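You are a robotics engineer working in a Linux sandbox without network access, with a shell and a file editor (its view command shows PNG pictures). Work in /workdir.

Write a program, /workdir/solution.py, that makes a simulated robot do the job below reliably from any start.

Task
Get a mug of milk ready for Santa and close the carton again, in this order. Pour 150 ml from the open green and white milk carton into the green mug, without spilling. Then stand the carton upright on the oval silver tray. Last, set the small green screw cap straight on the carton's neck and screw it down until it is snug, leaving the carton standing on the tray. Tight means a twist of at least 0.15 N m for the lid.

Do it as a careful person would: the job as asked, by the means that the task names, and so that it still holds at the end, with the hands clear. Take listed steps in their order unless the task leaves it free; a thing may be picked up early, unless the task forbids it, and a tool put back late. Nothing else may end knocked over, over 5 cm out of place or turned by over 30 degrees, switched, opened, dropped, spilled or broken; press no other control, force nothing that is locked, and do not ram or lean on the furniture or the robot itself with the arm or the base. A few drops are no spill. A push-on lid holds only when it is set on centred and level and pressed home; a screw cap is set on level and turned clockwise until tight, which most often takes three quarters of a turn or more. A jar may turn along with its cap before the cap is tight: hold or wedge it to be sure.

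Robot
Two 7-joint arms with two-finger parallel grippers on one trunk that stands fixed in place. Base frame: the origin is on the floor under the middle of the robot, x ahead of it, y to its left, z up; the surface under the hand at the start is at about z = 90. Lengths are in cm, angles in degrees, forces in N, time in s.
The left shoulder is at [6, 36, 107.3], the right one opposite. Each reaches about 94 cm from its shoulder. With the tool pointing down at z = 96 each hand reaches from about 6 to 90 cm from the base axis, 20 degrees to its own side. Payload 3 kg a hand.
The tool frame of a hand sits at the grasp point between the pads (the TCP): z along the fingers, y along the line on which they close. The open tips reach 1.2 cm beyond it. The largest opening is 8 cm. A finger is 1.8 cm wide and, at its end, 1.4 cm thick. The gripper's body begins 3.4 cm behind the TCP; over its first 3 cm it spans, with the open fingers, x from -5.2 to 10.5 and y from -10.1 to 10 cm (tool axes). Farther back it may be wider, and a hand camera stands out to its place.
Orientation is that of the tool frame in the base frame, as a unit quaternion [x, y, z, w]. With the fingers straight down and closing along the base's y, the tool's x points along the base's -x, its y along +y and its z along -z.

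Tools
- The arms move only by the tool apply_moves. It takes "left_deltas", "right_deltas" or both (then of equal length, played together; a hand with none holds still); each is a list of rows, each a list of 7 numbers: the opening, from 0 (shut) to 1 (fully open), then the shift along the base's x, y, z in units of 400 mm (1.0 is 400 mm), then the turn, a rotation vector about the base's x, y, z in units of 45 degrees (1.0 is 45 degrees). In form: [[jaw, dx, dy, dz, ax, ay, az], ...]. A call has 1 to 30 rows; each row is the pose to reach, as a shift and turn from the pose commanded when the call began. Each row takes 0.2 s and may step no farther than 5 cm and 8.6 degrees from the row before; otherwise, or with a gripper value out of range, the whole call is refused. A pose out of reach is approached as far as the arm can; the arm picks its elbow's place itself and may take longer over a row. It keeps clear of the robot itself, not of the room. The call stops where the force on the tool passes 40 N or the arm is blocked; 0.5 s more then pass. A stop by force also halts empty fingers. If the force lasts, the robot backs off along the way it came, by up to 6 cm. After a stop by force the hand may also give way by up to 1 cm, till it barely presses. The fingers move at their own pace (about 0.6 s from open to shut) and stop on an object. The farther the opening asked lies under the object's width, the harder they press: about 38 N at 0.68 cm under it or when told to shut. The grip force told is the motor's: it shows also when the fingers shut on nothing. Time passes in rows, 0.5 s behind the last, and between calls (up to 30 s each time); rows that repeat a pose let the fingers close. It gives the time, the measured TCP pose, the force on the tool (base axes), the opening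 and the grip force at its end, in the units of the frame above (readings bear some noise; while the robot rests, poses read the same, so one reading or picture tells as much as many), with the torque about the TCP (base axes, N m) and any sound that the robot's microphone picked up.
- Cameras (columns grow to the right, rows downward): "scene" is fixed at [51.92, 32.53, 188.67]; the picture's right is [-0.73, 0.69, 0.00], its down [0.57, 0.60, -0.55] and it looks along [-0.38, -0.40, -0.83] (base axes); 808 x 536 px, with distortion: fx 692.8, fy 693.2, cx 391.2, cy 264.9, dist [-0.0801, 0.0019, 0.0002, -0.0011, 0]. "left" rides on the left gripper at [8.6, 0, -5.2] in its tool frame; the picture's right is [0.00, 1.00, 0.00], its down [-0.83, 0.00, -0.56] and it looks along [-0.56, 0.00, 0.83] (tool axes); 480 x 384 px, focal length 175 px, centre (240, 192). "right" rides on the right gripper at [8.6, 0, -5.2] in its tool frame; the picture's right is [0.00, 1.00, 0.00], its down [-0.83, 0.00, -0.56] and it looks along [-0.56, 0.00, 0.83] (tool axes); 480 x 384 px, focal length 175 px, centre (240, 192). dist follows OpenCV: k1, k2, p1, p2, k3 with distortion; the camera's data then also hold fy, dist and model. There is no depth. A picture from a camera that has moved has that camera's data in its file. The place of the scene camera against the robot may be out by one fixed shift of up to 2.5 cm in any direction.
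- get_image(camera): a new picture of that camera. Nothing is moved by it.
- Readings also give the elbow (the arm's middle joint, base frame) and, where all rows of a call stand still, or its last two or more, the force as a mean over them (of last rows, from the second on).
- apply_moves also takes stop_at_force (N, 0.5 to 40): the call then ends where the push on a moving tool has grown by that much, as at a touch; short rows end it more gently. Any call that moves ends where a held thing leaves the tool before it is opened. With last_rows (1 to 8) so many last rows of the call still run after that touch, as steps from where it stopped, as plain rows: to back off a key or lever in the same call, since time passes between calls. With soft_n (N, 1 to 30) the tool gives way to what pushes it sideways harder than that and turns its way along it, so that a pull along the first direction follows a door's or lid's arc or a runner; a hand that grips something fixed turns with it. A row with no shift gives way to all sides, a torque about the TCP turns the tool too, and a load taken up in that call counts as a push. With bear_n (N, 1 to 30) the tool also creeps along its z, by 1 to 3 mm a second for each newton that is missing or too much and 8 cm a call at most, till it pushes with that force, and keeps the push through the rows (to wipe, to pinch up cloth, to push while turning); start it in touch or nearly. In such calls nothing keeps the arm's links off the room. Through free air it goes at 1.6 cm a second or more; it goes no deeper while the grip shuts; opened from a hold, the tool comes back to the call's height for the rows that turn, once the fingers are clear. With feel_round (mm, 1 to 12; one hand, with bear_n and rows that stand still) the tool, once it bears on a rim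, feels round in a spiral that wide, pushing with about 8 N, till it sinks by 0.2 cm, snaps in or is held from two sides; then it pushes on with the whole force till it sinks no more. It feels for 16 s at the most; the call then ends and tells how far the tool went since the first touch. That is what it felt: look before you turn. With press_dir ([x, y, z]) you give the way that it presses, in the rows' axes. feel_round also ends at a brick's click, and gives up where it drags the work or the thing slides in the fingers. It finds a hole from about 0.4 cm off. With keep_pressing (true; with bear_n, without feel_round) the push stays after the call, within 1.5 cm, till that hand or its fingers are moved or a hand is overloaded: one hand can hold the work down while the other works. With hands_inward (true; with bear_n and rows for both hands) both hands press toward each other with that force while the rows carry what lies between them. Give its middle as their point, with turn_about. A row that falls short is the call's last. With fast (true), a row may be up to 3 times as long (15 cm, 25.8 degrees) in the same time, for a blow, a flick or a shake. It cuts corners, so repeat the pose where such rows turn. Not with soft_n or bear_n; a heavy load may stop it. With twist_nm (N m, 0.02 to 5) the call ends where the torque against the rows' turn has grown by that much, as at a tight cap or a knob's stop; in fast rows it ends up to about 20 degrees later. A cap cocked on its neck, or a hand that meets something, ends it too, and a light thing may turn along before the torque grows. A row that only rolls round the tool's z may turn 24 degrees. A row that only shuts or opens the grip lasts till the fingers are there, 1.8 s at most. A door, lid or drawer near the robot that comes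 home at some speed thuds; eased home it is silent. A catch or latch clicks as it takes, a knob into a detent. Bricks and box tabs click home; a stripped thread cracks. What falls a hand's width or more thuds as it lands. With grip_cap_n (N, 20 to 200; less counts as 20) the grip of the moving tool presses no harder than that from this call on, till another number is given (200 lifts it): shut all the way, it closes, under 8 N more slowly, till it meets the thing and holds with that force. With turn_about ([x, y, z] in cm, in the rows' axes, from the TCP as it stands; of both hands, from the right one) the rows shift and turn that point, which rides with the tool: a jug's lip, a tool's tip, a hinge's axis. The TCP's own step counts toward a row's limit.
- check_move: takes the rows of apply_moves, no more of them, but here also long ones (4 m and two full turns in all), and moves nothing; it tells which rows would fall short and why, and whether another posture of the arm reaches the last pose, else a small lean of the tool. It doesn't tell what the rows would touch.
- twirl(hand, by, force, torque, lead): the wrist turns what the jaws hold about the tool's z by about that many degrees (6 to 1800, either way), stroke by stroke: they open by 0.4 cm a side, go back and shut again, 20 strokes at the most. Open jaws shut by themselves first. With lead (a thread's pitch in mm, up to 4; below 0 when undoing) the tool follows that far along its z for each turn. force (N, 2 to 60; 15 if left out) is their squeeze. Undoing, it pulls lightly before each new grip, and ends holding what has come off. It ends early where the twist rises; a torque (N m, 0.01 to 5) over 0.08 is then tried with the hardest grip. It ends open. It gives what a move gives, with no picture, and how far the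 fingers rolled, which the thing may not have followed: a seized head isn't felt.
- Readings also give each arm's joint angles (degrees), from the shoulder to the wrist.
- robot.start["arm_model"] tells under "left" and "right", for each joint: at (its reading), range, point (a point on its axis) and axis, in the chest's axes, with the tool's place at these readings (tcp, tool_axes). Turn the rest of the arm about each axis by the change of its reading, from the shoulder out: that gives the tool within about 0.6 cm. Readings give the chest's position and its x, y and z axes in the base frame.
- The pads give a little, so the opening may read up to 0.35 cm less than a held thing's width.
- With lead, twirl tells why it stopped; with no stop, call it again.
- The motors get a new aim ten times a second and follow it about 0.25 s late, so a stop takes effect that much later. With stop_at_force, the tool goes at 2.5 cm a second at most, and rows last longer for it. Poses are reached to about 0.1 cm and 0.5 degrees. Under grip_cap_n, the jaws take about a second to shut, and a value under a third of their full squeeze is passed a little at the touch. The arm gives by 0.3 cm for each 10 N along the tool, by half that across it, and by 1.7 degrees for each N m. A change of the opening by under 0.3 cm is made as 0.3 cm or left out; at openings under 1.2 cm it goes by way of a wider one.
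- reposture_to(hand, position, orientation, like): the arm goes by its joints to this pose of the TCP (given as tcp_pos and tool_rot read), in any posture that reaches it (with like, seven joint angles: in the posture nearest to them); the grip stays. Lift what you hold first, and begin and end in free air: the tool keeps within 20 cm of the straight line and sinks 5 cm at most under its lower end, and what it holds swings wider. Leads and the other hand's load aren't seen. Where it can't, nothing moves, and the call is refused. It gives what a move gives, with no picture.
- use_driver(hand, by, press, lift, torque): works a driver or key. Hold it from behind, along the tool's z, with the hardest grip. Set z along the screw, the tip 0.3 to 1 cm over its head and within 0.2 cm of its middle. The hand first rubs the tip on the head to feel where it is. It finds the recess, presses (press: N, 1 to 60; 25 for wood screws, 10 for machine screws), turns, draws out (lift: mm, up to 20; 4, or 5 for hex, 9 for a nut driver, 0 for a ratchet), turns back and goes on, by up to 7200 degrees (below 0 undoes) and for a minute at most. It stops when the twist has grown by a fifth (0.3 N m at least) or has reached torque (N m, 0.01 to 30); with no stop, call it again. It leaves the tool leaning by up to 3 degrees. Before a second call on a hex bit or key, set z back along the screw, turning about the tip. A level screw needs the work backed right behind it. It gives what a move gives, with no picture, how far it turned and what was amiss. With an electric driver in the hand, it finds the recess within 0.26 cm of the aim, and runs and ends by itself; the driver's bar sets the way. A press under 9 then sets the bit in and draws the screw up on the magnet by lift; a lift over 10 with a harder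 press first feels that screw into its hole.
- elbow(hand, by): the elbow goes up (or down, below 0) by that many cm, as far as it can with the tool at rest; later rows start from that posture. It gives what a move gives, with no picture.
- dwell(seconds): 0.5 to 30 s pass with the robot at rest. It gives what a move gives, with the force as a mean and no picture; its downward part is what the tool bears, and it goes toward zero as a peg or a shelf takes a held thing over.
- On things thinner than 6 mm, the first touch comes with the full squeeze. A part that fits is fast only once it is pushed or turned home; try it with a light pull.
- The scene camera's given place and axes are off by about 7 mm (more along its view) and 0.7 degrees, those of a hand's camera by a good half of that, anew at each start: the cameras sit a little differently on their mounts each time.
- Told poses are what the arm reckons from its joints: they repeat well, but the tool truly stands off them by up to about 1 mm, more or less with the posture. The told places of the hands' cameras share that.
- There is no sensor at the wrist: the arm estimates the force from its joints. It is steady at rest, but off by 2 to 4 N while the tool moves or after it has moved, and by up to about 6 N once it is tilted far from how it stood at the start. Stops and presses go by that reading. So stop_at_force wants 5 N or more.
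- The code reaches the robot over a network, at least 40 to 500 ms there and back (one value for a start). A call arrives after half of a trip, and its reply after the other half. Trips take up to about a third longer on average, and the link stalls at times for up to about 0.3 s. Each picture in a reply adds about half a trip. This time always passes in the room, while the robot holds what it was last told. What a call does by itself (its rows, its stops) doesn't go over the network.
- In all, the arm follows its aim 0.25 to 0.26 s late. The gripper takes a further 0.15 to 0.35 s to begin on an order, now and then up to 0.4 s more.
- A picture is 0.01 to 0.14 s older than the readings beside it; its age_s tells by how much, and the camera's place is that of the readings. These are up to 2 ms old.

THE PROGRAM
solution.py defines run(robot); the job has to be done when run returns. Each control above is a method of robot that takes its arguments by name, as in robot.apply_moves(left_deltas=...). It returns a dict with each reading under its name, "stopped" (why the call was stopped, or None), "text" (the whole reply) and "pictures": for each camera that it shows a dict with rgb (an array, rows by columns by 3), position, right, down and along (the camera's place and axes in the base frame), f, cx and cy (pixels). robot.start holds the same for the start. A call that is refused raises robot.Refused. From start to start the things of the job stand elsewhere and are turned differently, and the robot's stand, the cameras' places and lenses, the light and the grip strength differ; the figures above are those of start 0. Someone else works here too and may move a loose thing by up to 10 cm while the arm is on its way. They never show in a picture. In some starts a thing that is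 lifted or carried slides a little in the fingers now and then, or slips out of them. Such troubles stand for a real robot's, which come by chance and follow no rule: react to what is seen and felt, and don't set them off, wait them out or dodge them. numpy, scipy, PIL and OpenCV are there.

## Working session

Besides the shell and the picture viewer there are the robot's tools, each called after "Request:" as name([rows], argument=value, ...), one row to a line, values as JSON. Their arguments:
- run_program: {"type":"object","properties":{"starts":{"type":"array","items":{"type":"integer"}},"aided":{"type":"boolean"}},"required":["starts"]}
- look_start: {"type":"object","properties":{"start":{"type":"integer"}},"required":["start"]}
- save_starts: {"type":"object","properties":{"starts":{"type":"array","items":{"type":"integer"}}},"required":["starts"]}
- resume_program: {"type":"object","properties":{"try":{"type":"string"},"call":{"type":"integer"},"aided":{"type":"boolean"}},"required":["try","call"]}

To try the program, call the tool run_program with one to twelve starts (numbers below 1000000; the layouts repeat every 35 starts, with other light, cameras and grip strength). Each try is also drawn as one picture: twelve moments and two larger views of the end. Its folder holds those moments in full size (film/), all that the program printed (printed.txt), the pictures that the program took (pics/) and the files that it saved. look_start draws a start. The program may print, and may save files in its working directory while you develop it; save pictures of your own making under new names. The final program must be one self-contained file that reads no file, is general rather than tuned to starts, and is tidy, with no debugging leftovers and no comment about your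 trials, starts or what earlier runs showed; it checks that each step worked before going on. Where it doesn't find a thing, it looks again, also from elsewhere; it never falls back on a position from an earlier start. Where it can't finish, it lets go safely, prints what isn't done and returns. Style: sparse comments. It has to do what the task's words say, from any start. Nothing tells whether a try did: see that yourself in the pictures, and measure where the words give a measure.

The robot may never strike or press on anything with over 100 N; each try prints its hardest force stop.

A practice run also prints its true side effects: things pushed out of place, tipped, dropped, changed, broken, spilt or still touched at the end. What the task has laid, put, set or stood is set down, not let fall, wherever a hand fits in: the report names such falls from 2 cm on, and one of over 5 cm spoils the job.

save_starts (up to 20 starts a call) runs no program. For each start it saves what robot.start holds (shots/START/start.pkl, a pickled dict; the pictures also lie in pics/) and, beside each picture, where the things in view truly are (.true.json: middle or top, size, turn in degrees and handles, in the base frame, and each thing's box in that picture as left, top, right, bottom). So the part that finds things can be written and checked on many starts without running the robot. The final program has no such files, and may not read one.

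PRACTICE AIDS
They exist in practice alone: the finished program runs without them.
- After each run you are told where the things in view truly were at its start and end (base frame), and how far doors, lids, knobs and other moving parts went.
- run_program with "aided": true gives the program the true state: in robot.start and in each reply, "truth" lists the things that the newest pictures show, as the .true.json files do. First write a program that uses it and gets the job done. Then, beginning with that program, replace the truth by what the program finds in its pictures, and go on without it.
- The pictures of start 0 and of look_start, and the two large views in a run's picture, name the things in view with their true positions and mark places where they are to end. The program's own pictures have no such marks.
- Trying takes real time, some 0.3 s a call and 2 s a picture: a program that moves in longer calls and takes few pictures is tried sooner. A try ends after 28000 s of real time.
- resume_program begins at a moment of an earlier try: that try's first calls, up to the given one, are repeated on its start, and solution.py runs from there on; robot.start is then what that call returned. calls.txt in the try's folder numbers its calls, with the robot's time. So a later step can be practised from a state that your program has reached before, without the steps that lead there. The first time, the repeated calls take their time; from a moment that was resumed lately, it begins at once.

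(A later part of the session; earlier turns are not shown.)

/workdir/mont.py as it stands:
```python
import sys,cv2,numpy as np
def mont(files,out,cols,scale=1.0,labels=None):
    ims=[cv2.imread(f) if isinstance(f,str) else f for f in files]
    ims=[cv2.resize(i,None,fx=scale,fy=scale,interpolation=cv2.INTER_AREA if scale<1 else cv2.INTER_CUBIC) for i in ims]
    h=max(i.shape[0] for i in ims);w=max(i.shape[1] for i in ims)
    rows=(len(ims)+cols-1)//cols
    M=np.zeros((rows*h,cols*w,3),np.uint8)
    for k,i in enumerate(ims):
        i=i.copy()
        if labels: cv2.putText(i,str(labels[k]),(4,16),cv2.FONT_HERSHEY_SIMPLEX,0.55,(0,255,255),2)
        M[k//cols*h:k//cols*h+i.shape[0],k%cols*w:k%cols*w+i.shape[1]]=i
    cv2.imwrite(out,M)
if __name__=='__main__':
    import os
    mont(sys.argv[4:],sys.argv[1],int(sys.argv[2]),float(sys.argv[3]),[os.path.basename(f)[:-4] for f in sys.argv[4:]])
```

View /workdir/v/a.png

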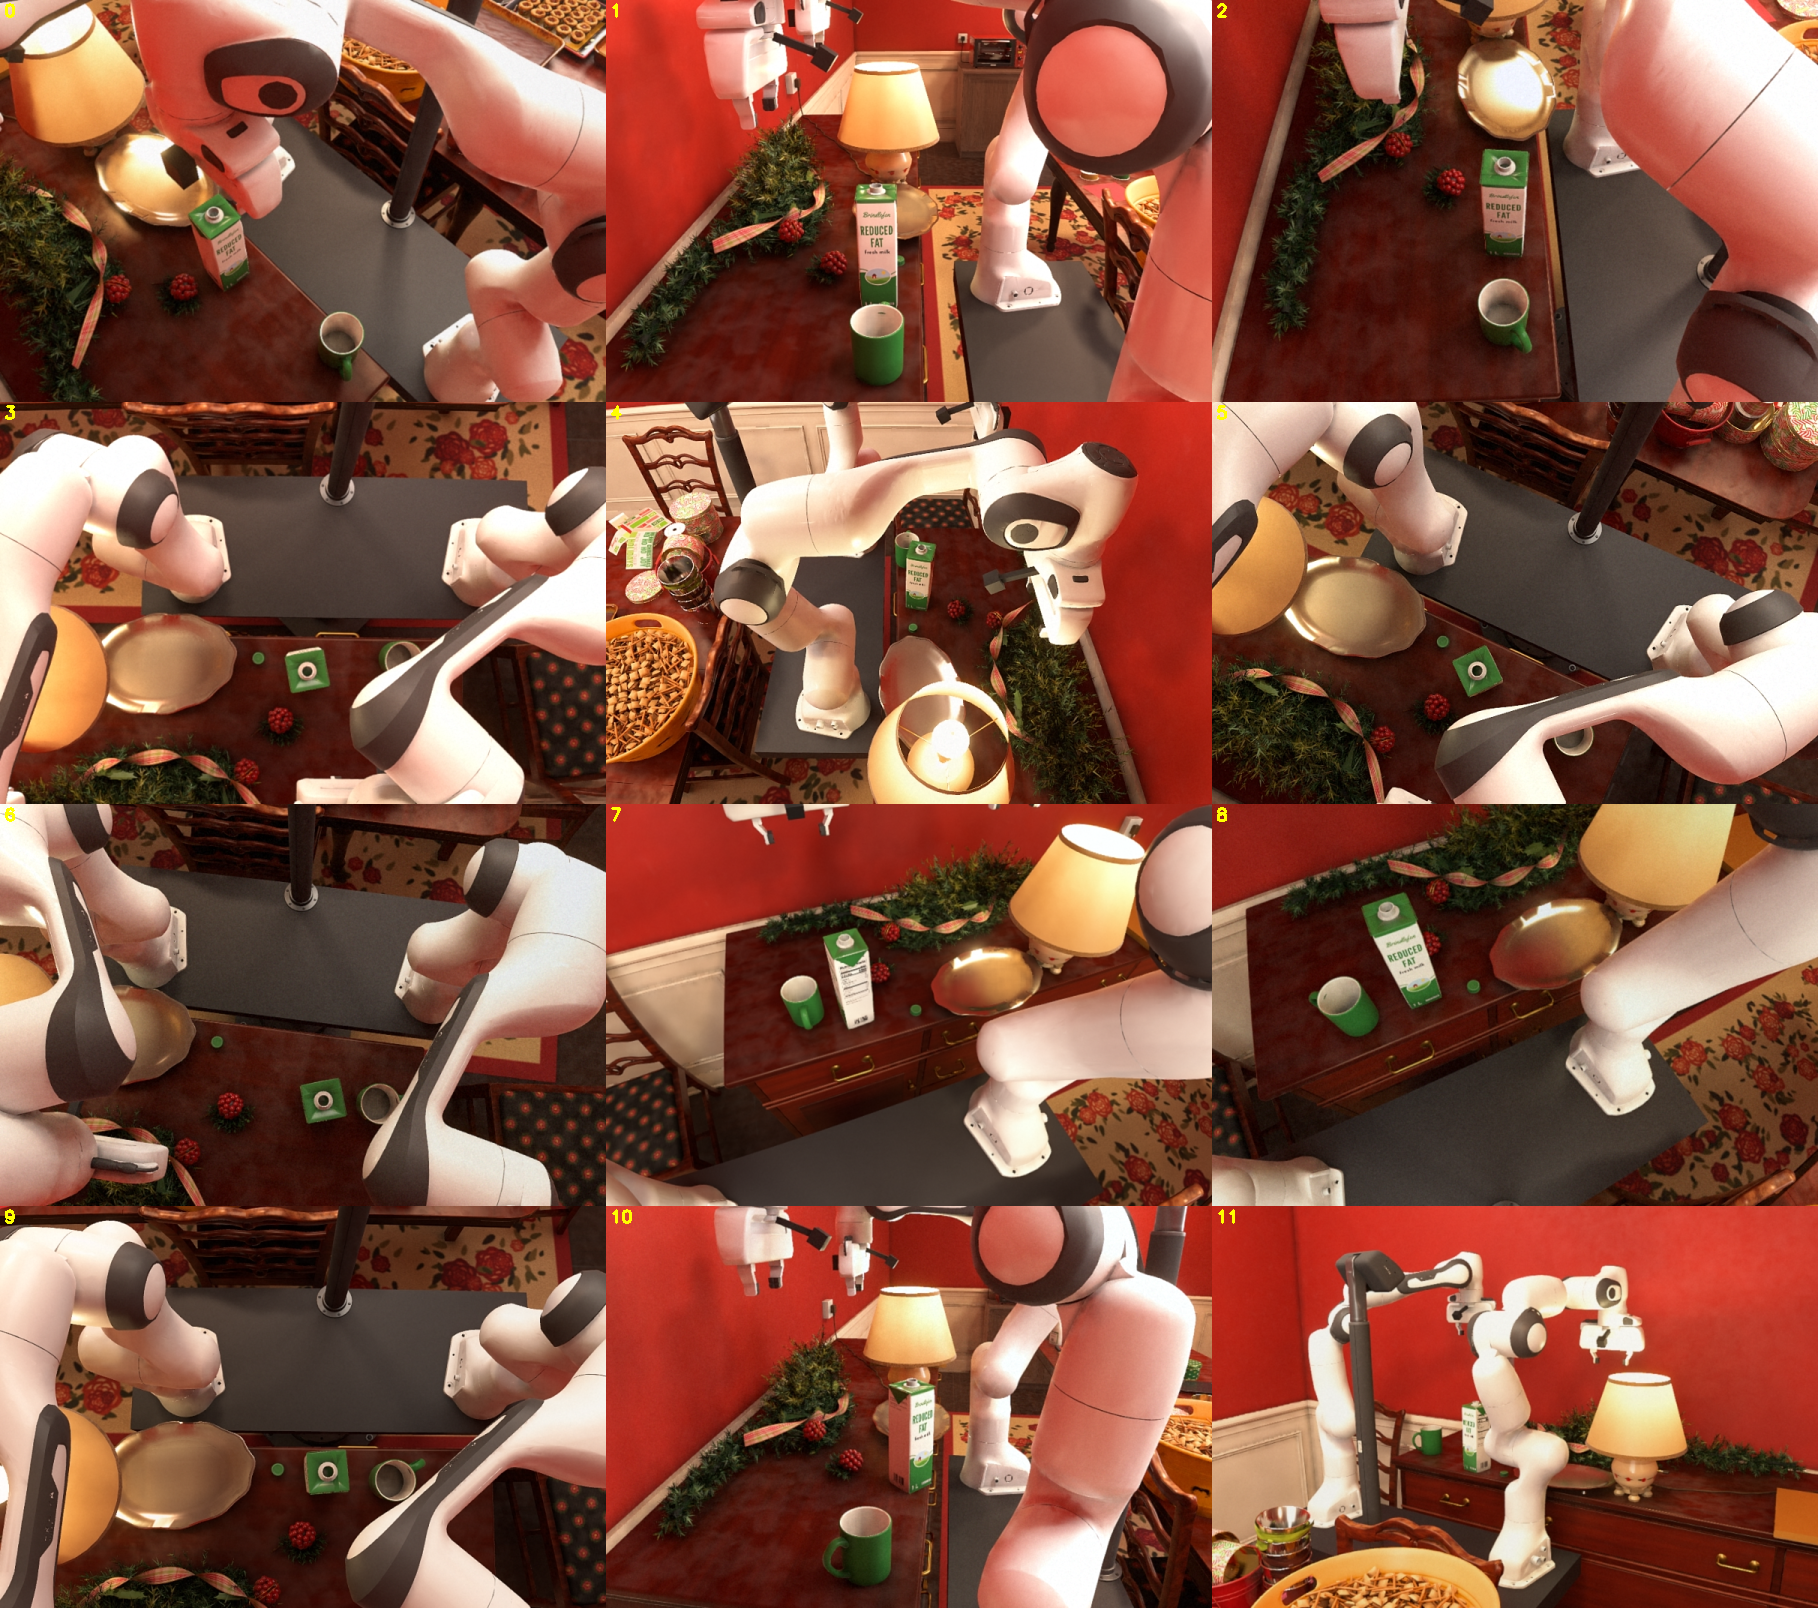

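View /workdir/v/b.png

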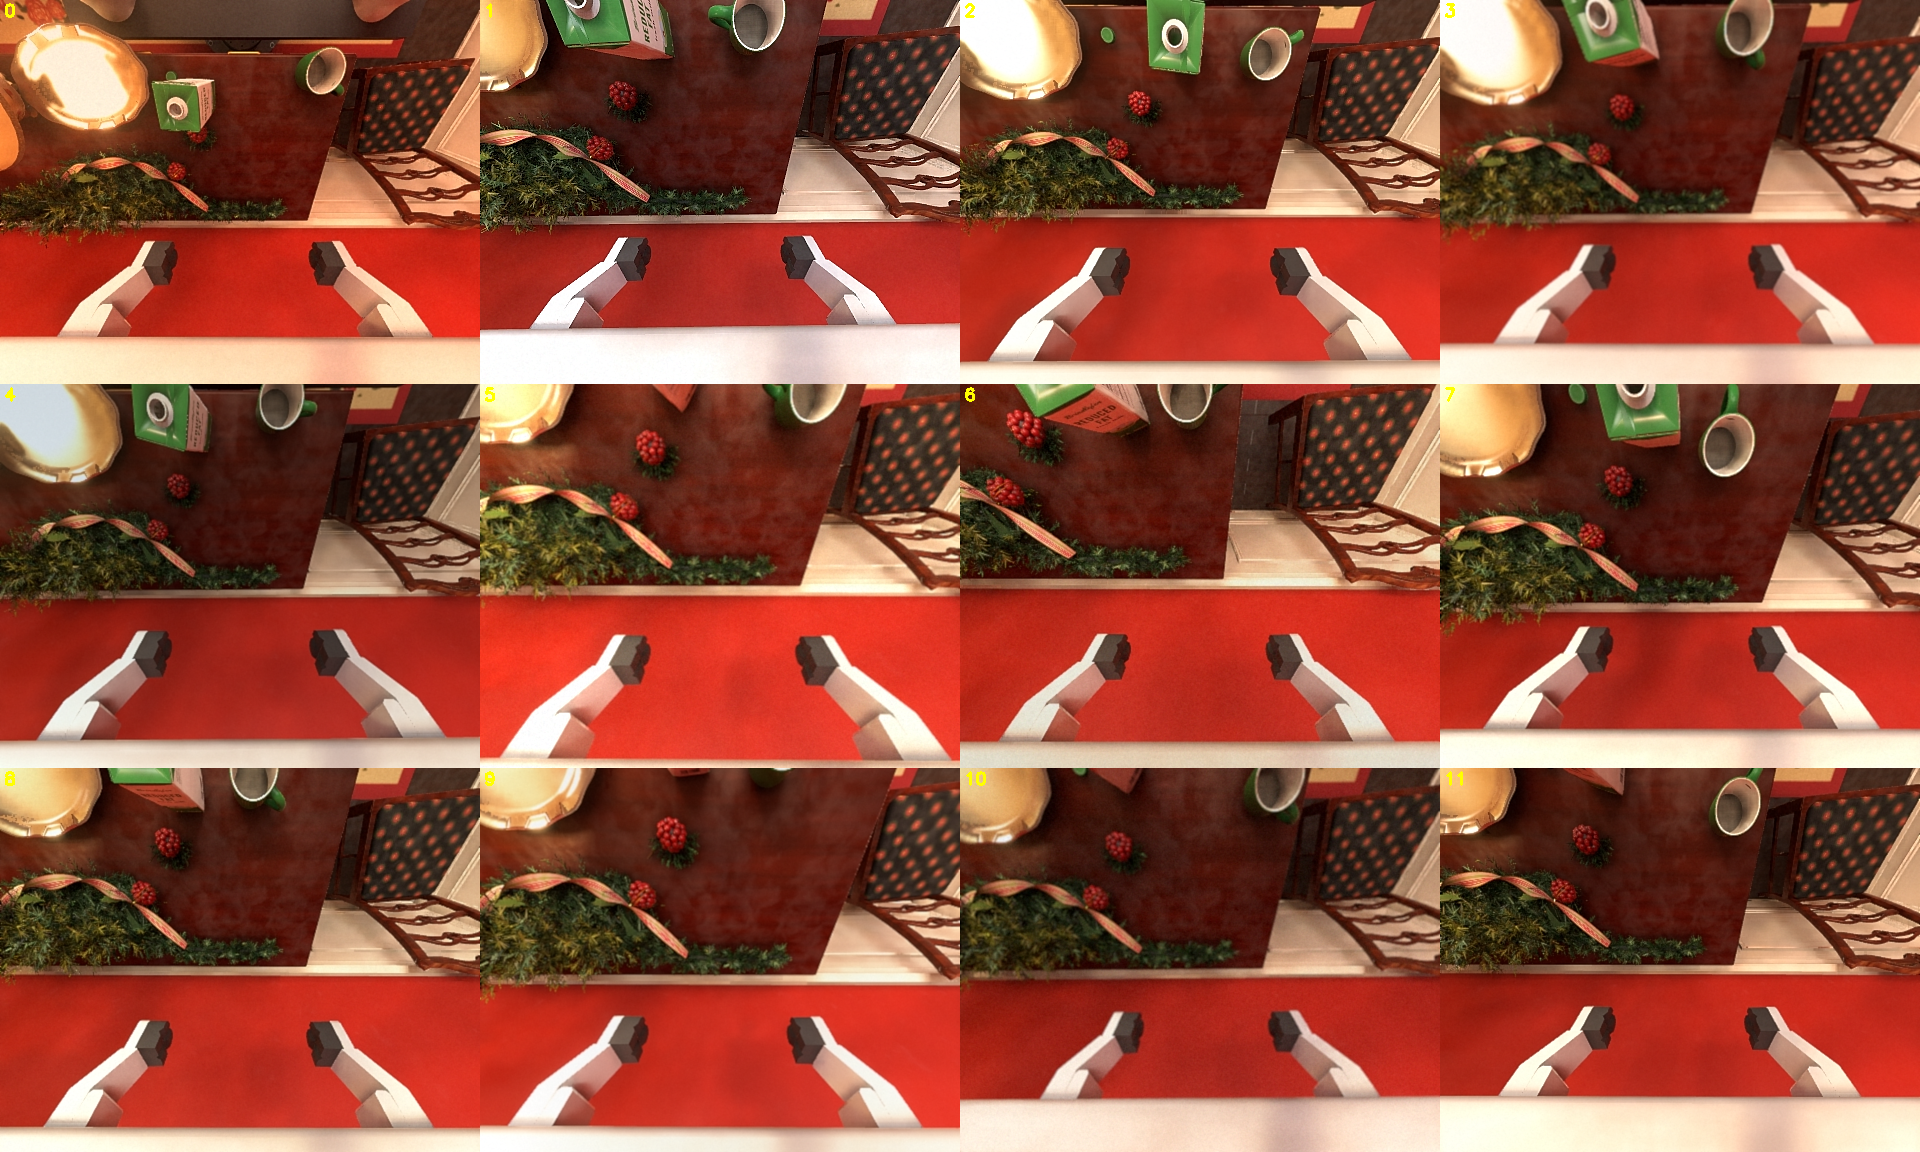

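```bash
cd /workdir; cat > summ.py <<'E'
import json,pickle
for s in range(35):
    th={}
    for c in ['scene','left','right']:
        for t in json.load(open(f'shots/{s}/pics/000_{c}.true.json'))['things']:
            th.setdefault(t['name'],t)
    d=pickle.load(open(f'shots/{s}/start.pkl','rb'))
    o=f"{s:2d} L{d['left_tcp_pos']} R{d['right_tcp_pos']} f{d['pictures']['left']['f']:.0f},{d['pictures']['right']['f']:.0f}"
    for n,k in [('milk carton','C'),('mug','M'),('silver tray','T'),('lid','lid')]:
        if n in th: o+=f" {k}{th[n]['centre'][:2]},{th[n]['yaw']:.0f}"
    print(o, [n for n in th if n not in ('milk carton','mug','silver tray','lid','fir garland','table lamp','berry sprig')], {(n,tuple(th[n]['size']),th[n]['foot_top_z'][0]) for n in ('milk carton','mug','lid') if n in th}-{('milk carton',(6.9,6.9,23.3),90.),('mug',(11.6,7.8,9.5),90.),('lid',(2.7,2.7,1.1),90.)})
    if s==11:
        for t in th.values(): print(t)
E
python3 summ.py;python3 -c "
from mont import mont
mont([f'shots/{s}/pics/000_scene.png' for s in range(12,35)],'v/a.png',5,0.48,list(range(12,35)))
"
```

```text
 0 L[33.56, -0.84, 136.93] R[49.64, -45.53, 126.73] f175,175 C[29.7, -10.9],177 M[25.9, 17.8],55 T[27.4, -38.8],-80 [] set()
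 1 L[48.47, 1.75, 129.35] R[49.62, -44.43, 132.42] f175,175 C[34.2, -10.2],-178 M[32.9, 6.2],-98 T[32.4, -43.8],-80 [] set()
 2 L[41.01, 1.77, 135.81] R[52.28, -39.14, 133.74] f175,175 C[29.0, -1.3],-6 M[29.0, 16.4],119 T[27.4, -38.8],-80 [] set()
 3 L[41.08, 1.01, 133.19] R[43.34, -53.56, 135.13] f175,175 C[27.2, -7.6],101 M[27.2, 13.1],39 T[27.4, -38.8],-80 [] set()
 4 L[41.0, 2.3, 137.28] R[45.7, -40.89, 131.66] f175,175 C[27.9, -7.6],-14 M[24.9, 11.6],84 T[27.4, -38.8],-80 [] set()
 5 L[48.52, 0.78, 130.59] R[50.16, -48.69, 135.01] f175,175 C[28.8, -7.2],51 M[31.7, 12.7],-103 T[27.4, -38.8],-80 [] set()
 6 L[51.61, 24.03, 130.17] R[45.13, -17.85, 137.3] f175,175 C[35.6, 10.3],108 M[34.1, 23.7],108 T[27.4, -33.8],-80 [] set()
 7 L[48.21, -5.6, 127.61] R[43.11, -46.27, 130.72] f175,175 C[34.8, -9.2],-175 M[36.9, 1.9],178 T[32.4, -43.8],-80 lid[31.0, -23.0],-90 [] set()
 8 L[47.82, 8.15, 134.89] R[48.14, -36.97, 136.39] f175,175 C[30.0, -3.0],-90 M[30.0, 11.8],55 T[27.4, -33.8],-80 [] set()
 9 L[48.51, 1.12, 128.43] R[49.99, -45.0, 132.03] f175,175 C[26.9, -4.1],5 M[27.2, 11.0],121 T[27.4, -33.8],-80 [] set()
10 L[47.52, 10.0, 133.11] R[42.01, -33.95, 127.58] f175,175 C[25.3, -4.9],-133 M[31.2, 24.0],46 T[27.4, -33.8],-80 [] set()
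11 L[47.92, 7.83, 134.14] R[42.72, -47.31, 127.65] f175,175 C[27.3, -6.7],-104 M[32.7, 18.7],151 T[27.4, -38.8],-80 ['lamp knob'] set()
{'name': 'milk carton', 'centre': [27.3, -6.7, 101.6], 'size': [6.9, 6.9, 23.3], 'yaw': -104.0, 'tilt': 0, 'foot_top_z': [90.0, 113.3], 'box': [333, 260, 372, 356]}
{'name': 'mug', 'centre': [32.7, 18.7, 94.7], 'size': [11.6, 7.8, 9.5], 'yaw': 151.0, 'tilt': 0, 'foot_top_z': [90.0, 99.5], 'handles': [[28.1, 21.3, 95.5]], 'box': [267, 292, 307, 332]}
{'name': 'silver tray', 'centre': [27.4, -38.8, 91.7], 'size': [32.5, 21.2, 3.5], 'yaw': -80.0, 'tilt': 0, 'foot_top_z': [90.0, 93.5], 'box': [402, 343, 541, 384]}
{'name': 'table lamp', 'centre': [29.9, -59.8, 107.5], 'size': [29.0, 29.0, 35.0], 'yaw': -90.0, 'tilt': 0, 'foot_top_z': [90.0, 125.0], 'box': [498, 222, 634, 395]}
{'name': 'fir garland', 'centre': [58.2, -45.2, 103.3], 'size': [124.7, 33.4, 26.6], 'yaw': -90.0, 'tilt': 0, 'foot_top_z': [90.0, 116.6], 'box': [371, 255, 797, 368]}
{'name': 'lamp knob', 'centre': [29.9, -68.6, 98.5], 'moves': 'turns', 'axis': [0.0, -1.0, 0.0], 'pivot': [29.9, -65.8, 98.5], 'now': 90.0, 'shut_open': [0.0, 90.0], 'box': [593, 352, 610, 358]}
12 L[48.45, 2.4, 129.93] R[37.34, -36.27, 128.57] f175,175 C[32.7, -10.0],8 M[37.3, 14.5],-33 T[32.4, -43.8],-80 lid[31.0, -23.0],-90 [] set()
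13 L[55.95, 1.54, 126.71] R[51.97, -42.56, 133.84] f175,175 C[28.0, -7.3],-128 M[32.5, 11.2],136 T[27.4, -38.8],-80 [] set()
14 L[47.74, 8.82, 130.14] R[54.84, -34.04, 126.68] f175,175 C[23.9, -1.7],-93 M[32.3, 19.4],-41 T[27.4, -33.8],-80 [] set()
15 L[33.5, -1.44, 137.03] R[46.09, -42.75, 128.31] f175,175 C[28.2, -8.2],-121 M[33.0, 5.0],-135 T[27.4, -38.8],-80 [] set()
16 L[47.86, 7.97, 128.66] R[41.95, -38.88, 132.0] f175,175 C[26.6, -1.0],101 M[32.9, 12.5],160 T[27.4, -38.8],-80 [] set()
17 L[48.24, 5.23, 133.5] R[39.33, -37.07, 133.99] f175,175 C[34.9, -3.3],128 M[36.1, 16.3],-137 T[32.4, -43.8],-80 [] set()
18 L[41.07, -0.76, 133.93] R[31.42, -40.91, 126.48] f175,175 C[27.5, -11.3],85 M[27.0, 14.1],7 T[27.4, -43.8],-80 lid[26.0, -23.0],-90 [] set()
19 L[48.27, -4.84, 127.19] R[38.57, -50.67, 136.57] f175,175 C[29.7, -13.1],-120 M[37.4, 7.2],-54 T[32.4, -43.8],-80 lid[31.0, -23.0],-90 [] set()
20 L[33.51, -2.65, 134.73] R[31.99, -43.5, 132.65] f175,175 C[29.2, -15.0],155 M[26.9, 13.8],-176 T[27.4, -43.8],-80 [] set()
21 L[48.53, -1.81, 129.42] R[33.42, -40.47, 134.54] f175,175 C[25.8, -7.8],69 M[27.1, 13.7],1 T[27.4, -38.8],-80 [] set()
22 L[40.67, -5.03, 132.25] R[38.17, -44.59, 130.68] f175,175 C[29.5, -10.3],-99 M[32.0, 3.6],42 T[27.4, -38.8],-80 [] set()
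23 L[48.5, 1.18, 131.13] R[41.3, -48.45, 127.36] f175,175 C[25.9, -9.6],136 M[33.4, 18.4],-173 T[27.4, -38.8],-80 [] set()
24 L[46.46, 14.16, 133.59] R[49.24, -32.16, 127.02] f175,175 C[35.0, 4.9],-102 M[30.6, 23.1],172 T[27.4, -38.8],-80 [] set()
25 L[47.99, -7.16, 129.37] R[45.54, -51.36, 126.47] f175,175 C[32.5, -13.5],54 M[35.9, 1.2],17 T[32.4, -43.8],-80 [] set()
26 L[40.79, -5.0, 132.06] R[39.87, -42.88, 136.36] f175,175 C[29.9, -16.1],12 M[36.3, -3.8],95 T[32.4, -43.8],-80 [] set()
27 L[48.42, 2.71, 131.41] R[45.95, -42.96, 131.72] f175,175 C[32.2, -3.8],-170 M[26.3, 17.2],84 T[27.4, -43.8],-80 [] set()
28 L[56.89, 9.52, 126.95] R[46.35, -39.92, 132.85] f175,175 C[27.7, -4.4],124 M[32.1, 18.7],138 T[27.4, -33.8],-80 [] set()
29 L[48.28, 4.7, 130.55] R[47.57, -42.97, 135.14] f175,175 C[33.4, -7.9],-23 M[35.8, 5.1],178 T[32.4, -43.8],-80 [] set()
30 L[40.79, -4.57, 133.69] R[31.37, -44.66, 129.14] f175,175 C[31.6, -14.9],-47 M[33.2, 3.2],-7 T[32.4, -43.8],-80 lid[31.0, -23.0],-90 [] set()
31 L[41.06, -0.51, 136.31] R[53.45, -43.47, 135.99] f175,175 C[30.2, -6.4],0 M[33.7, 8.7],-74 T[27.4, -38.8],-80 [] set()
32 L[41.03, -1.29, 132.02] R[43.81, -46.96, 132.34] f175,175 C[26.8, -5.6],106 M[26.8, 10.3],76 T[27.4, -43.8],-80 [] set()
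33 L[33.27, -4.42, 136.44] R[43.98, -51.66, 136.2] f175,175 C[26.5, -9.1],23 M[26.1, 8.8],23 T[27.4, -38.8],-80 [] set()
34 L[41.03, 0.34, 133.47] R[45.82, -51.58, 130.61] f175,175 C[30.0, -8.0],-90 M[28.7, 10.4],-43 T[27.4, -38.8],-80 ['lamp knob'] set()
```

View /workdir/v/a.png

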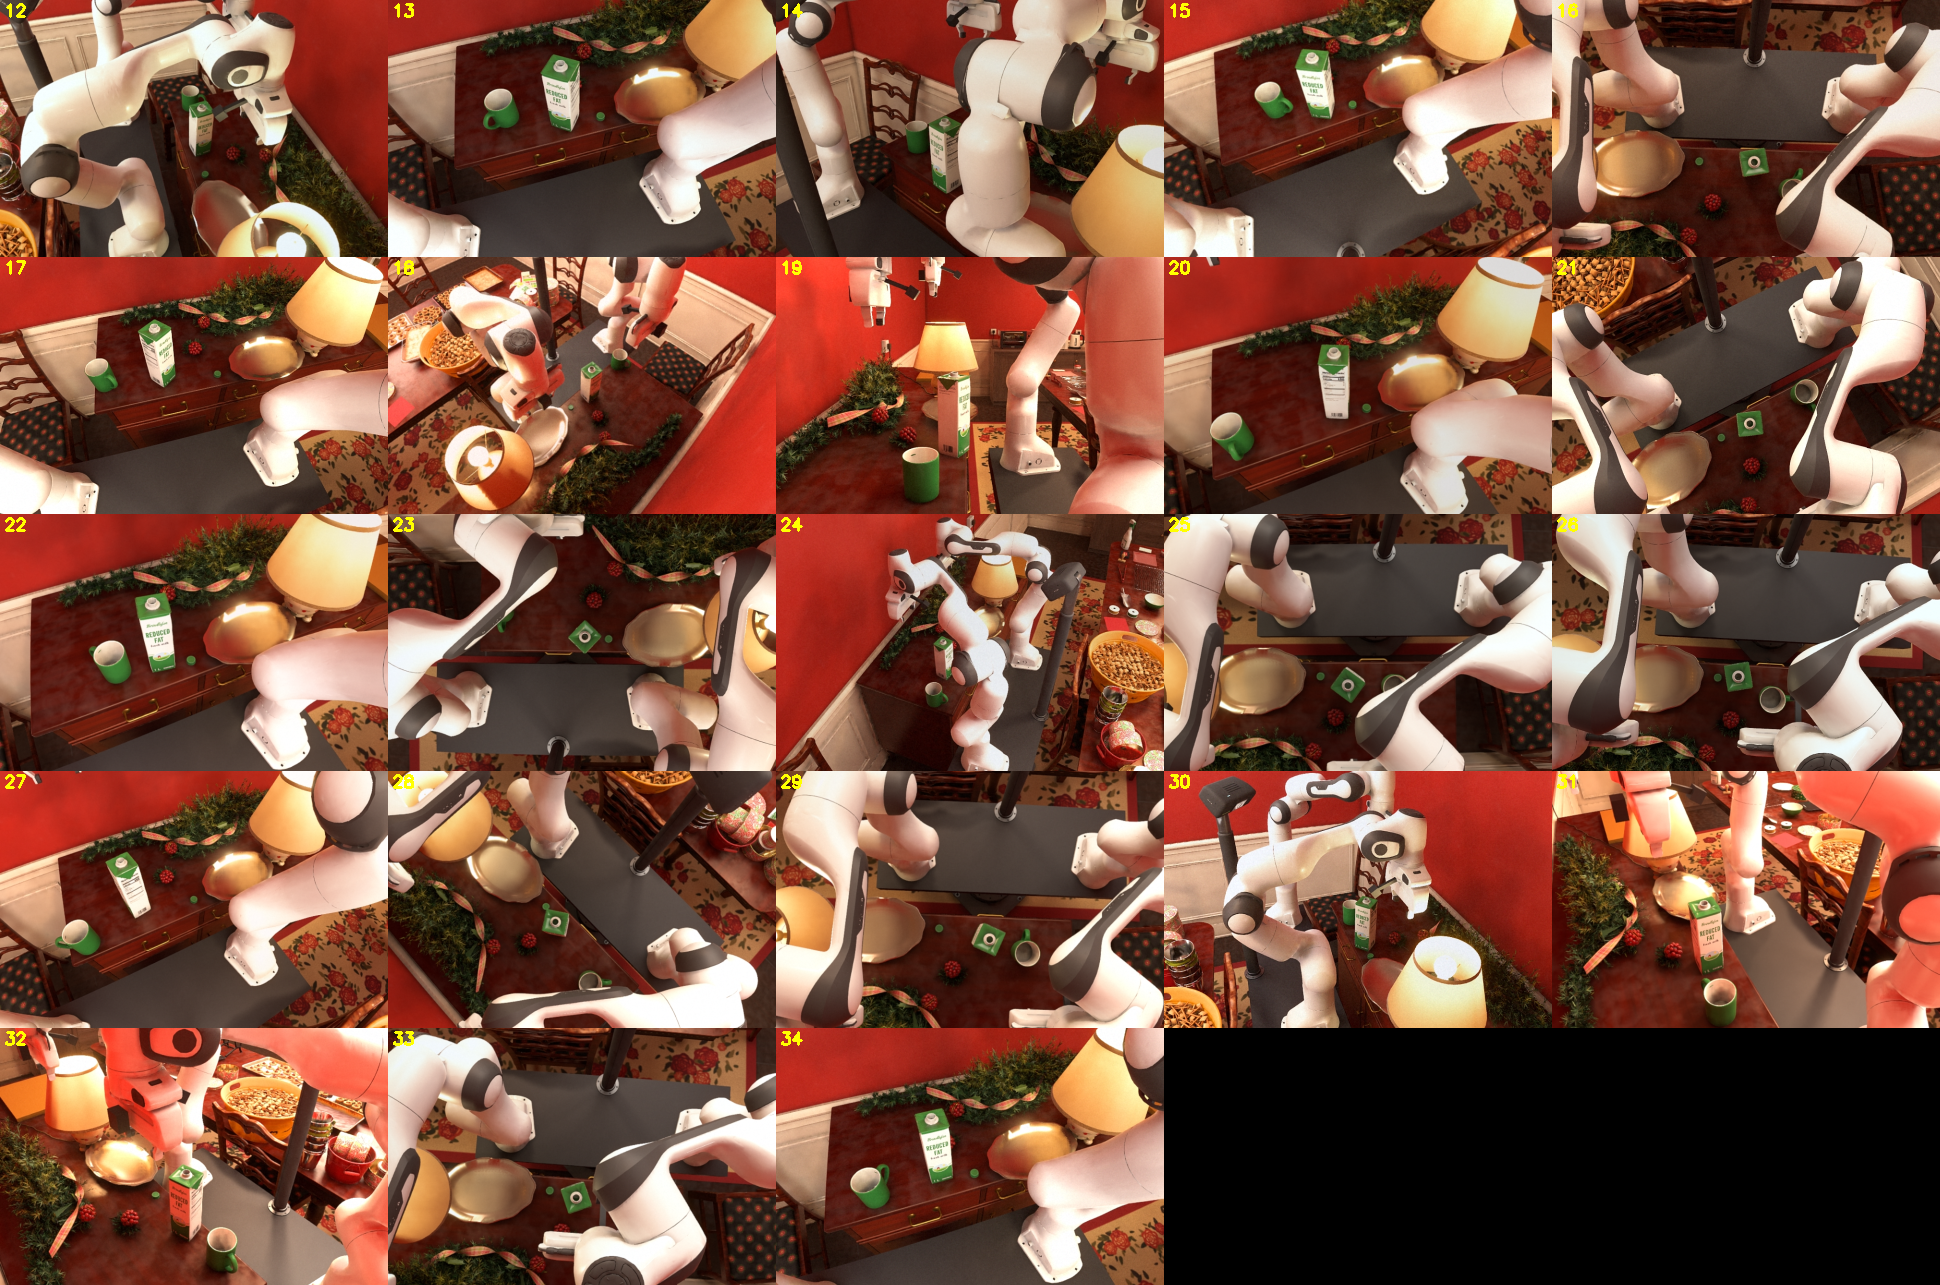

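```bash
cd /workdir; mkdir -p src; cat > src/base0.py <<'E'
import time, pickle
import numpy as np, cv2
from scipy.spatial.transform import Rotation as Rot
UP=np.array([0,0,1.])
def unit(v):
    v=np.asarray(v,float); return v/np.linalg.norm(v)
def rotv(v): return Rot.from_rotvec(np.asarray(v,float),degrees=True).as_matrix()
def rvec(R): return Rot.from_matrix(R).as_rotvec(degrees=True)
def heading(a): return np.array([np.cos(np.radians(a)),np.sin(np.radians(a)),0.])
def frame(z,x):
    z=unit(z); x=unit(np.asarray(x,float)-z*np.dot(x,z)); return np.column_stack([x,np.cross(z,x),z])
def down(a): return frame(-UP,heading(a))
CAM=np.array([8.6,0,-5.2]); CAMR=np.array([[0,1,0],[-.827,0,-.562],[-.562,0,.827]]).T
def cam_pose(eye,target,img_down):
    z=unit(np.asarray(target,float)-eye); y=unit(np.asarray(img_down,float)-z*np.dot(img_down,z)); C=np.column_stack([np.cross(y,z),y,z])
    R=Rot.from_matrix(C@CAMR.T).as_matrix(); return np.asarray(eye,float)-R@CAM,R
class Bot:
    def __init__(s,robot):
        s.r=robot; s.last=dict(robot.start); s.jaw={'left':1.,'right':1.}; s.n=0; s.log=[]
    def take(s,rep):
        s.last.update({k:v for k,v in rep.items() if k!='pictures'}); s.rep=rep
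        s.log.append({k:v for k,v in rep.items() if k!='pictures'})
        return rep
    def pose(s,h): return np.array(s.last[h+'_tcp_pos'],float),Rot.from_quat(s.last[h+'_tool_rot']).as_matrix()
    def q(s,h): return np.array(s.last[h+'_joint angles'])
    def go(s,h,p=None,R=None,jaw=None,step=3.5,turn=7,hold=0,**kw):
        if jaw is not None: s.jaw[h]=jaw
        p0,R0=s.pose(h); p=p0 if p is None else np.asarray(p,float); R=R0 if R is None else R
        d=p-p0; w=rvec(R@R0.T)
        n=max(1,int(np.ceil(max(np.linalg.norm(d)/step,np.linalg.norm(w)/turn))))
        k=int(np.ceil(n/(30-hold))); n=int(np.ceil(n/k))
        for j in range(k):
            rows=[[s.jaw[h],*(d/k*(i+1)/n/40),*(w/k*(i+1)/n/45)] for i in range(n)]
            rows+=[rows[-1]]*hold
            t=time.time()
            rep=s.take(s.r.apply_moves(**{h+'_deltas':[[float(x) for x in r] for r in rows]},**kw))
            if rep['stopped']: break
        p1,R1=s.pose(h)
        print(f"go {h} t={s.last['time']} err {np.round(p1-p,2)} {np.round(rvec(R1@R.T),1)} q {s.q(h)} F {s.last[h+'_contact_force']} T {s.last[h+'_torque']} w {s.last[h+'_gripper_width']} {s.last[h+'_gripper_force']} stop {rep['stopped']} pics {list(rep.get('pictures',{}))} {time.time()-t:.1f}s")
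        return rep
    def look(s,c,name=None):
        rep=s.take(s.r.get_image(camera=c)); P=dict(rep['pictures'][c]); P['state']=dict(s.last)
        s.n+=1
        pickle.dump(P,open(f"im_{s.n:03d}_{name or c}.pkl",'wb'))
        return P
def truth(robot):
    return {t['name']:t for t in robot.start['truth']}
E
cat > src/e1.py <<'E'
def run(robot):
    b=Bot(robot); print(robot.start['truth']); T=truth(robot)
    print([m for m in dir(robot) if not m.startswith('_')])
    c=np.array(T['milk carton']['centre']); m=np.array(T['mug']['centre']); t=np.array(T['silver tray']['centre'])
    rep=b.go('left',[40,0,135],down(180)); print(rep['text']); print(rep.keys())
    P=b.look('left'); print(b.rep['text']); print(b.rep.keys())
    # straight down views
    b.go('left',*cam_pose(np.array([30,0,140.]),[30,0,90],[1,0,0])); b.look('left')
    b.go('left',*cam_pose(c*[1,1,0]+[0,0,128],c,[1,0,0])); b.look('left')
    b.go('left',*cam_pose(c*[1,1,0]+[-6,0,123],c+[0,0,11],[1,0,0])); b.look('left')
    b.go('left',*cam_pose(m*[1,1,0]+[0,0,125],m,[1,0,0])); b.look('left')
    b.go('left',*cam_pose(m*[1,1,0]+[0,0,113],m,[1,0,0])); b.look('left')
    b.go('left',*cam_pose(m*[1,1,0]+[-5,0,112],m+[0,0,3],[1,0,0])); b.look('left')
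    b.go('left',*cam_pose(m*[1,1,0]+[-8,0,111],m+[0,0,3],[1,0,0])); b.look('left')
    b.go('left',[45,20,125],down(180)); b.look('left')
    b.go('right',[40,-30,135],down(180)); b.look('right')
    b.go('right',*cam_pose(t*[1,1,0]+[0,8,135],t+[0,8,0],[1,0,0])); b.look('right')
    b.go('right',*cam_pose(t*[1,1,0]+[0,13,118],t+[0,13,0],[1,0,0])); b.look('right')
    b.look('scene')
    print(b.r.dwell(seconds=1)['text'])
E
cat src/base0.py src/e1.py > solution.py
```

```text
(no output)
```

Request:
run_program(starts=[10], aided=true)

```text
start 10: the program ran to its end; ended at 24 s after 26 calls; force stops 0; side effects: none; picture: runs/004_start10/film.png
truly, at the start (base frame, cm): milk carton middle [25.3, -4.9, 101.6], turned -133.0 degrees; mug middle [31.2, 24.0, 94.7], turned 46.0 degrees; silver tray middle [27.4, -33.8, 91.7], turned -80.0 degrees; table lamp middle [29.9, -54.8, 107.5], turned -90.0 degrees; fir garland middle [58.2, -40.2, 103.3], turned -90.0 degrees; berry sprig middle [40.9, -8.5, 92.7], turned -80.0 degrees
truly, at the end (base frame, cm): milk carton middle [25.3, -4.9, 101.6], turned -133.0 degrees; mug middle [31.2, 24.0, 94.7], turned 46.0 degrees; silver tray middle [27.4, -33.8, 91.7], turned -80.0 degrees; lid middle [26.0, -13.0, 90.5], turned -90.0 degrees; berry sprig middle [40.9, -8.5, 92.7], turned -80.0 degrees; table lamp middle [29.9, -54.8, 107.5], turned -90.0 degrees; fir garland middle [58.2, -40.2, 103.3], turned -90.0 degrees; left sideboard drawer middle [42.2, 6.4, 76.1], slid to 0.0 (shut 0.0, open 34.0)
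truly, parts that move: left sideboard drawer slides from 0 (shut) to 340 (open) mm: 0 at the start, 0 to 0 on the way, 0 at the end
05.3  26.1 101.2  47.7] F [0.0, 2.1, 0.7] T [-0.05, -0.02, 0.06] w 8.0 0.0 stop None pics [] 1.2s
go left t=6.7 err [ 0.1  -0.01  0.02] [0.1 0.1 0.2] q [ 34.6 -18.   22.9 120.9  10.7  78.4  54.1] F [0.5, -0.1, 1.0] T [0.12, -0.06, 0.04] w 8.0 0.1 stop None pics [] 1.5s
go left t=9.5 err [-0.03  0.05  0.  ] [-0.4 -0.  -0.1] q [ 24.1 -21.8  -7.4 126.7   8.  107.4  18. ] F [-1.8, 0.3, -0.1] T [0.01, -0.18, 0.0] w 8.0 0.1 stop None pics [] 2.0s
go left t=11.1 err [ 0.01  0.02 -0.07] [ 0.2 -0.  -0.1] q [ 23.5 -16.9  -6.7 140.1   7.6  89.6  15.3] F [-0.5, 1.9, 2.0] T [-0.06, -0.13, 0.11] w 8.0 0.1 stop None pics [] 1.1s
go left t=12.9 err [ 0.03 -0.08  0.04] [-0.1  0.   0.1] q [ 24.5 -35.6  -3.6 153.7   3.6  75.6  20.6] F [0.7, 1.0, -0.2] T [-0.07, 0.09, 0.09] w 8.0 0.2 stop None pics [] 1.1s
go left t=14.1 err [ 0.03  0.05 -0.02] [ 0.2 -0.3  0.1] q [ 24.1 -48.3   0.3 162.3   1.4  68.7  23.9] F [0.4, 0.0, 0.1] T [0.13, 0.07, 0.03] w 8.0 0.0 stop None pics [] 0.9s
go left t=16.3 err [-0.1  -0.01  0.03] [ 0.1  0.3 -0.1] q [ 2.220e+01 -2.400e+01  1.000e-01  1.169e+02  1.000e-01  8.750e+01
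  2.220e+01] F [-1.1, 0.8, 0.1] T [-0.05, -0.34, 0.14] w 8.0 0.0 stop None pics [] 1.6s
go right t=17.7 err [-0.02 -0.01 -0.03] [-0.1 -0.1  0. ] q [  2.4 -32.    4.7 108.    2.5 103.8   7. ] F [-0.3, 1.6, -0.1] T [-0.09, -0.34, -0.02] w 8.0 0.1 stop None pics [] 0.9s
go right t=19.5 err [-0.01 -0.02  0.04] [ 0.1  0.4 -0.1] q [  4.2 -27.3   7.4 116.5  10.8 124.4  13.2] F [-1.1, 0.9, 0.4] T [0.19, -0.19, 0.1] w 8.0 0.1 stop None pics [] 1.2s
go right t=21.5 err [0.04 0.04 0.  ] [0.  0.1 0. ] q [  6.6 -24.9  13.7 139.1  15.5  98.4  15. ] F [-1.7, 0.5, 1.3] T [-0.05, -0.37, 0.04] w 8.0 0.1 stop None pics [] 1.4s
time: 23.5
left_tcp_pos: [44.92, 19.99, 125.0]
left_tool_rot: [0.001, 1.0, 0.001, -0.003]
left_contact_force: [-0.3, 0.9, -1.2]
left_mean force: [-0.2, 1.06, -1.18]
left_torque: [-0.07, -0.14, 0.15]
left_gripper_width: 8.0
left_gripper_force: 0.0
left_joint angles: [22.2, -24.0, 0.1, 117.0, 0.1, 87.4, 22.2]
left_elbow: [1.12, 38.0, 139.49]
right_tcp_pos: [31.62, -20.77, 108.85]
right_tool_rot: [0.0, 0.956, 0.001, -0.293]
right_contact_force: [-1.1, 0.7, 0.9]
right_mean force: [-1.27, 0.68, 0.89]
right_torque: [0.11, -0.27, 0.12]
right_gripper_width: 8.0
right_gripper_force: 0.1
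right_joint angles: [6.6, -25.1, 13.7, 139.2, 15.6, 98.3, 15.0]
right_elbow: [-0.31, -34.79, 139.32]
chest position: [-0.0, 0.02, 107.28]
chest axes: [[1.0, 0.0, 0.0], [0.0, 1.0, 0.0], [0.0, 0.0, 1.0]]
```

```bash
cd /workdir; ls runs/004_start10 runs/004_start10/*/ | head -80; head -c 5000 runs/004_start10/printed.txt; cat runs/004_start10/calls.txt | head -8; python3 -c "
from mont import mont
import glob
f=sorted(glob.glob('runs/004_start10/pics/*left.png'))[1:]+sorted(glob.glob('runs/004_start10/pics/*right.png'))[1:]
print(f)
mont(f,'v/a.png',4,1,[x[-12:] for x in f])
"
```

```text
runs/004_start10:
calls.txt
film
film.png
im_001_left.pkl
im_002_left.pkl
im_003_left.pkl
im_004_left.pkl
im_005_left.pkl
im_006_left.pkl
im_007_left.pkl
im_008_left.pkl
im_009_left.pkl
im_010_right.pkl
im_011_right.pkl
im_012_right.pkl
im_013_scene.pkl
pics
printed.txt
solution.py

runs/004_start10/film/:
00_0s.png
01_5s.png
02_5s.png
03_11s.png
04_11s.png
05_16s.png
06_16s.png
07_21s.png
08_21s.png
09_22s.png
10_22s.png
11_24s.png

runs/004_start10/pics/:
000_left.json
000_left.png
000_right.json
000_right.png
000_scene.json
000_scene.png
002_left.json
002_left.png
004_left.json
004_left.png
006_left.json
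006_left.png
009_left.json
009_left.png
011_left.json
011_left.png
014_left.json
014_left.png
016_left.json
016_left.png
018_left.json
018_left.png
021_left.json
021_left.png
023_right.json
023_right.png
025_right.json
025_right.png
028_right.json
028_right.png
029_scene.json
029_scene.png
[{'name': 'milk carton', 'centre': [25.3, -4.9, 101.6], 'size': [6.9, 6.9, 23.3], 'yaw': -133.0, 'tilt': 0, 'foot_top_z': [90.0, 113.3]}, {'name': 'mug', 'centre': [31.2, 24.0, 94.7], 'size': [11.6, 7.8, 9.5], 'yaw': 46.0, 'tilt': 0, 'foot_top_z': [90.0, 99.5], 'handles': [[34.9, 27.9, 95.5]]}, {'name': 'silver tray', 'centre': [27.4, -33.8, 91.7], 'size': [32.5, 21.2, 3.5], 'yaw': -80.0, 'tilt': 0, 'foot_top_z': [90.0, 93.5]}, {'name': 'table lamp', 'centre': [29.9, -54.8, 107.5], 'size': [29.0, 29.0, 35.0], 'yaw': -90.0, 'tilt': 0, 'foot_top_z': [90.0, 125.0]}, {'name': 'fir garland', 'centre': [58.2, -40.2, 103.3], 'size': [124.7, 33.4, 26.6], 'yaw': -90.0, 'tilt': 0, 'foot_top_z': [90.0, 116.6]}, {'name': 'berry sprig', 'centre': [40.9, -8.5, 92.7], 'size': [12.4, 9.3, 5.5], 'yaw': -80.0, 'tilt': 4, 'foot_top_z': [89.6, 95.8]}]
['Refused', 'start']
go left t=1.4 err [-0.02  0.    0.04] [0.  0.  0.1] q [ 31.1  -6.2  14.2  83.9   1.6 102.1  45.5] F [1.0, 1.4, 0.3] T [-0.12, 0.12, -0.1] w 8.0 0.0 stop None pics [] 1.2s
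time: 1.4
left_tcp_pos: [39.98, 0.0, 135.04]
left_tool_rot: [-0.001, 1.0, 0.0, 0.0]
left_contact_force: [1.0, 1.4, 0.3]
left_torque: [-0.12, 0.12, -0.1]
left_gripper_width: 8.0
left_gripper_force: 0.0
left_joint angles: [31.1, -6.2, 14.2, 83.9, 1.6, 102.1, 45.5]
left_elbow: [8.81, 31.9, 139.62]
right_tcp_pos: [42.02, -33.93, 127.59]
right_tool_rot: [0.0, 1.0, 0.0, 0.0]
right_contact_force: [0.0, 0.3, 0.0]
right_torque: [0.08, -0.11, -0.04]
right_gripper_width: 8.0
right_gripper_force: 0.0
right_joint angles: [1.3, -33.7, 1.4, 120.9, 0.7, 92.8, 2.4]
right_elbow: [-4.71, -36.01, 138.19]
left joints allow a turn about the tool's z of: [250.0, -70.0]
chest position: [0.01, 0.03, 107.28]
chest axes: [[1.0, 0.0, -0.0001], [0.0, 1.0, -0.0001], [0.0001, 0.0001, 1.0]]
dict_keys(['stopped', 'text', 'time', 'left_tcp_pos', 'left_tool_rot', 'left_contact_force', 'left_torque', 'left_gripper_width', 'left_gripper_force', 'left_joint angles', 'left_elbow', 'right_tcp_pos', 'right_tool_rot', 'right_contact_force', 'right_torque', 'right_gripper_width', 'right_gripper_force', 'right_joint angles', 'right_elbow', "left joints allow a turn about the tool's z of", 'chest position', 'chest axes', 'truth', 'pictures'])
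taken
dict_keys(['stopped', 'text', 'taken', 'truth', 'pictures'])
go left t=3.4 err [0.07 0.07 0.02] [-0.1 -0.1 -0.1] q [ 28.8   0.3  11.3  83.3  24.9 121.2  48.3] F [-0.2, 1.9, 1.4] T [-0.02, 0.02, 0.22] w 8.0 0.2 stop None pics [] 1.3s
go left t=5.0 err [-0.12 -0.06 -0.05] [-0.   0.1 -0.1] q [ 32.4  -3.2  15.9 105.3  26.1 101.2  47.7] F [0.0, 2.1, 0.7] T [-0.05, -0.02, 0.06] w 8.0 0.0 stop None pics [] 1.2s
go left t=6.7 err [ 0.1  -0.01  0.02] [0.1 0.1 0.2] q [ 34.6 -18.   22.9 120.9  10.7  78.4  54.1] F [0.5, -0.1, 1.0] T [0.12, -0.06, 0.04] w 8.0 0.1 stop None pics [] 1.5s
go left t=9.5 err [-0.03  0.05  0.  ] [-0.4 -0.  -0.1] q [ 24.1 -21.8  -7.4 126.7   8.  107.4  18. ] F [-1.8, 0.3, -0.1] T [0.01, -0.18, 0.0] w 8.0 0.1 stop None pics [] 2.0s
go left t=11.1 err [ 0.01  0.02 -0.07] [ 0.2 -0.  -0.1] q [ 23.5 -16.9  -6.7 140.1   7.6  89.6  15.3] F [-0.5, 1.9, 2.0] T [-0.06, -0.13, 0.11] w 8.0 0.1 stop None pics [] 1.1s
go left t=12.9 err [ 0.03 -0.08  0.04] [-0.1  0.   0.1] q [ 24.5 -35.6  -3.6 153.7   3.6  75.6  20.6] F [0.7, 1.0, -0.2] T [-0.07, 0.09, 0.09] w 8.0 0.2 stop None pics [] 1.1s
go left t=14.1 err [ 0.03  0.05 -0.02] [ 0.2 -0.3  0.1] q [ 24.1 -48.3   0.3 162.3   1.4  68.7  23.9] F [0.4, 0.0, 0.1] T [0.13, 0.07, 0.03] w 8.0 0.0 stop None pics [] 0.9s
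go left t=16.3 err [-0.1  -0.01  0.03] [ 0.1  0.3 -0.1] q [ 2.220e+01 -2.400e+01  1.000e-01  1.169e+02  1.000e-01  8.750e+01
  2.220e+01] F [-1.1, 0.8, 0.1] T [-0.05, -0.34, 0.14] w 8.0 0.0 stop None pics [] 1.6s
go right t=17.7 err [-0.02 -0.01 -0.03] [-0.1 -0.1  0. ] q [  2.4 -32.    4.7 108.    2.5 103.8   7. ] F [-0.3, 1.6, -0.1] T [-0.09, -0.34, -0.02] w 8.0 0.1 stop None pics [] 0.9s
go right t=19.5 err [-0.01 -0.02  0.04] [ 0.1  0.4 -0.1] q [  4.2 -27.3   7.4 116.5  10.8 124.4  13.2] F [-1.1, 0.9, 0.4] T [0.19, -0.19, 0.1] w 8.0 0.1 stop None pics [] 1.2s
go right t=21.5 err [0.04 0.04 0.  ] [0.  0.1 0. ] q [  6.6 -24.9  13.7 139.1  15.5  98.4  15. ] F [-1.7, 0.5, 1.3] T [-0.05, -0.37, 0.04] w 8.0 0.1 stop None pics [] 1.4s
time: 23.5
left_tcp_pos: [44.92, 19.99, 125.0]
left_tool_rot: [0.001, 1.0, 0.001, -0.003]
left_contact_force: [-0.3, 0.9, -1.2]
left_mean force: [-0.2, 1.06, -1.18]
left_torque: [-0.07, -0.14, 0.15]
left_gripper_width: 8.0
left_gripper_force: 0.0
left_joint angles: [22.2, -24.0, 0.1, 117.0, 0.1, 87.4, 22.2]
left_elbow: [1.12, 38.0, 139.49]
right_tcp_pos: [31.62, -20.77, 108.85]
right_tool_rot: [0.0, 0.956, 0.001, -0.293]
right_contact_force: [-1.1, 0.7, 0.9]
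right_mean force: [-1.27, 0.68, 0.89]
right_torque: [0.11, -0.27, 0.12]
right_gripper_width: 8.0
right_gripper_force: 0.1
right_joint angles: [6.6, -25.1, 13.7, 139.2, 15.6, 98.3, 15.0]
right_elbow: [-0.31, -34.79, 139.32]
chest position: [-0.0, 0.02, 101 1.4 s apply_moves
2 1.7 s get_image
3 3.4 s apply_moves
4 3.5 s get_image
5 5.0 s apply_moves
6 5.1 s get_image
7 6.7 s apply_moves
8 6.8 s get_image
['runs/004_start10/pics/002_left.png', 'runs/004_start10/pics/004_left.png', 'runs/004_start10/pics/006_left.png', 'runs/004_start10/pics/009_left.png', 'runs/004_start10/pics/011_left.png', 'runs/004_start10/pics/014_left.png', 'runs/004_start10/pics/016_left.png', 'runs/004_start10/pics/018_left.png', 'runs/004_start10/pics/021_left.png', 'runs/004_start10/pics/023_right.png', 'runs/004_start10/pics/025_right.png', 'runs/004_start10/pics/028_right.png']
```

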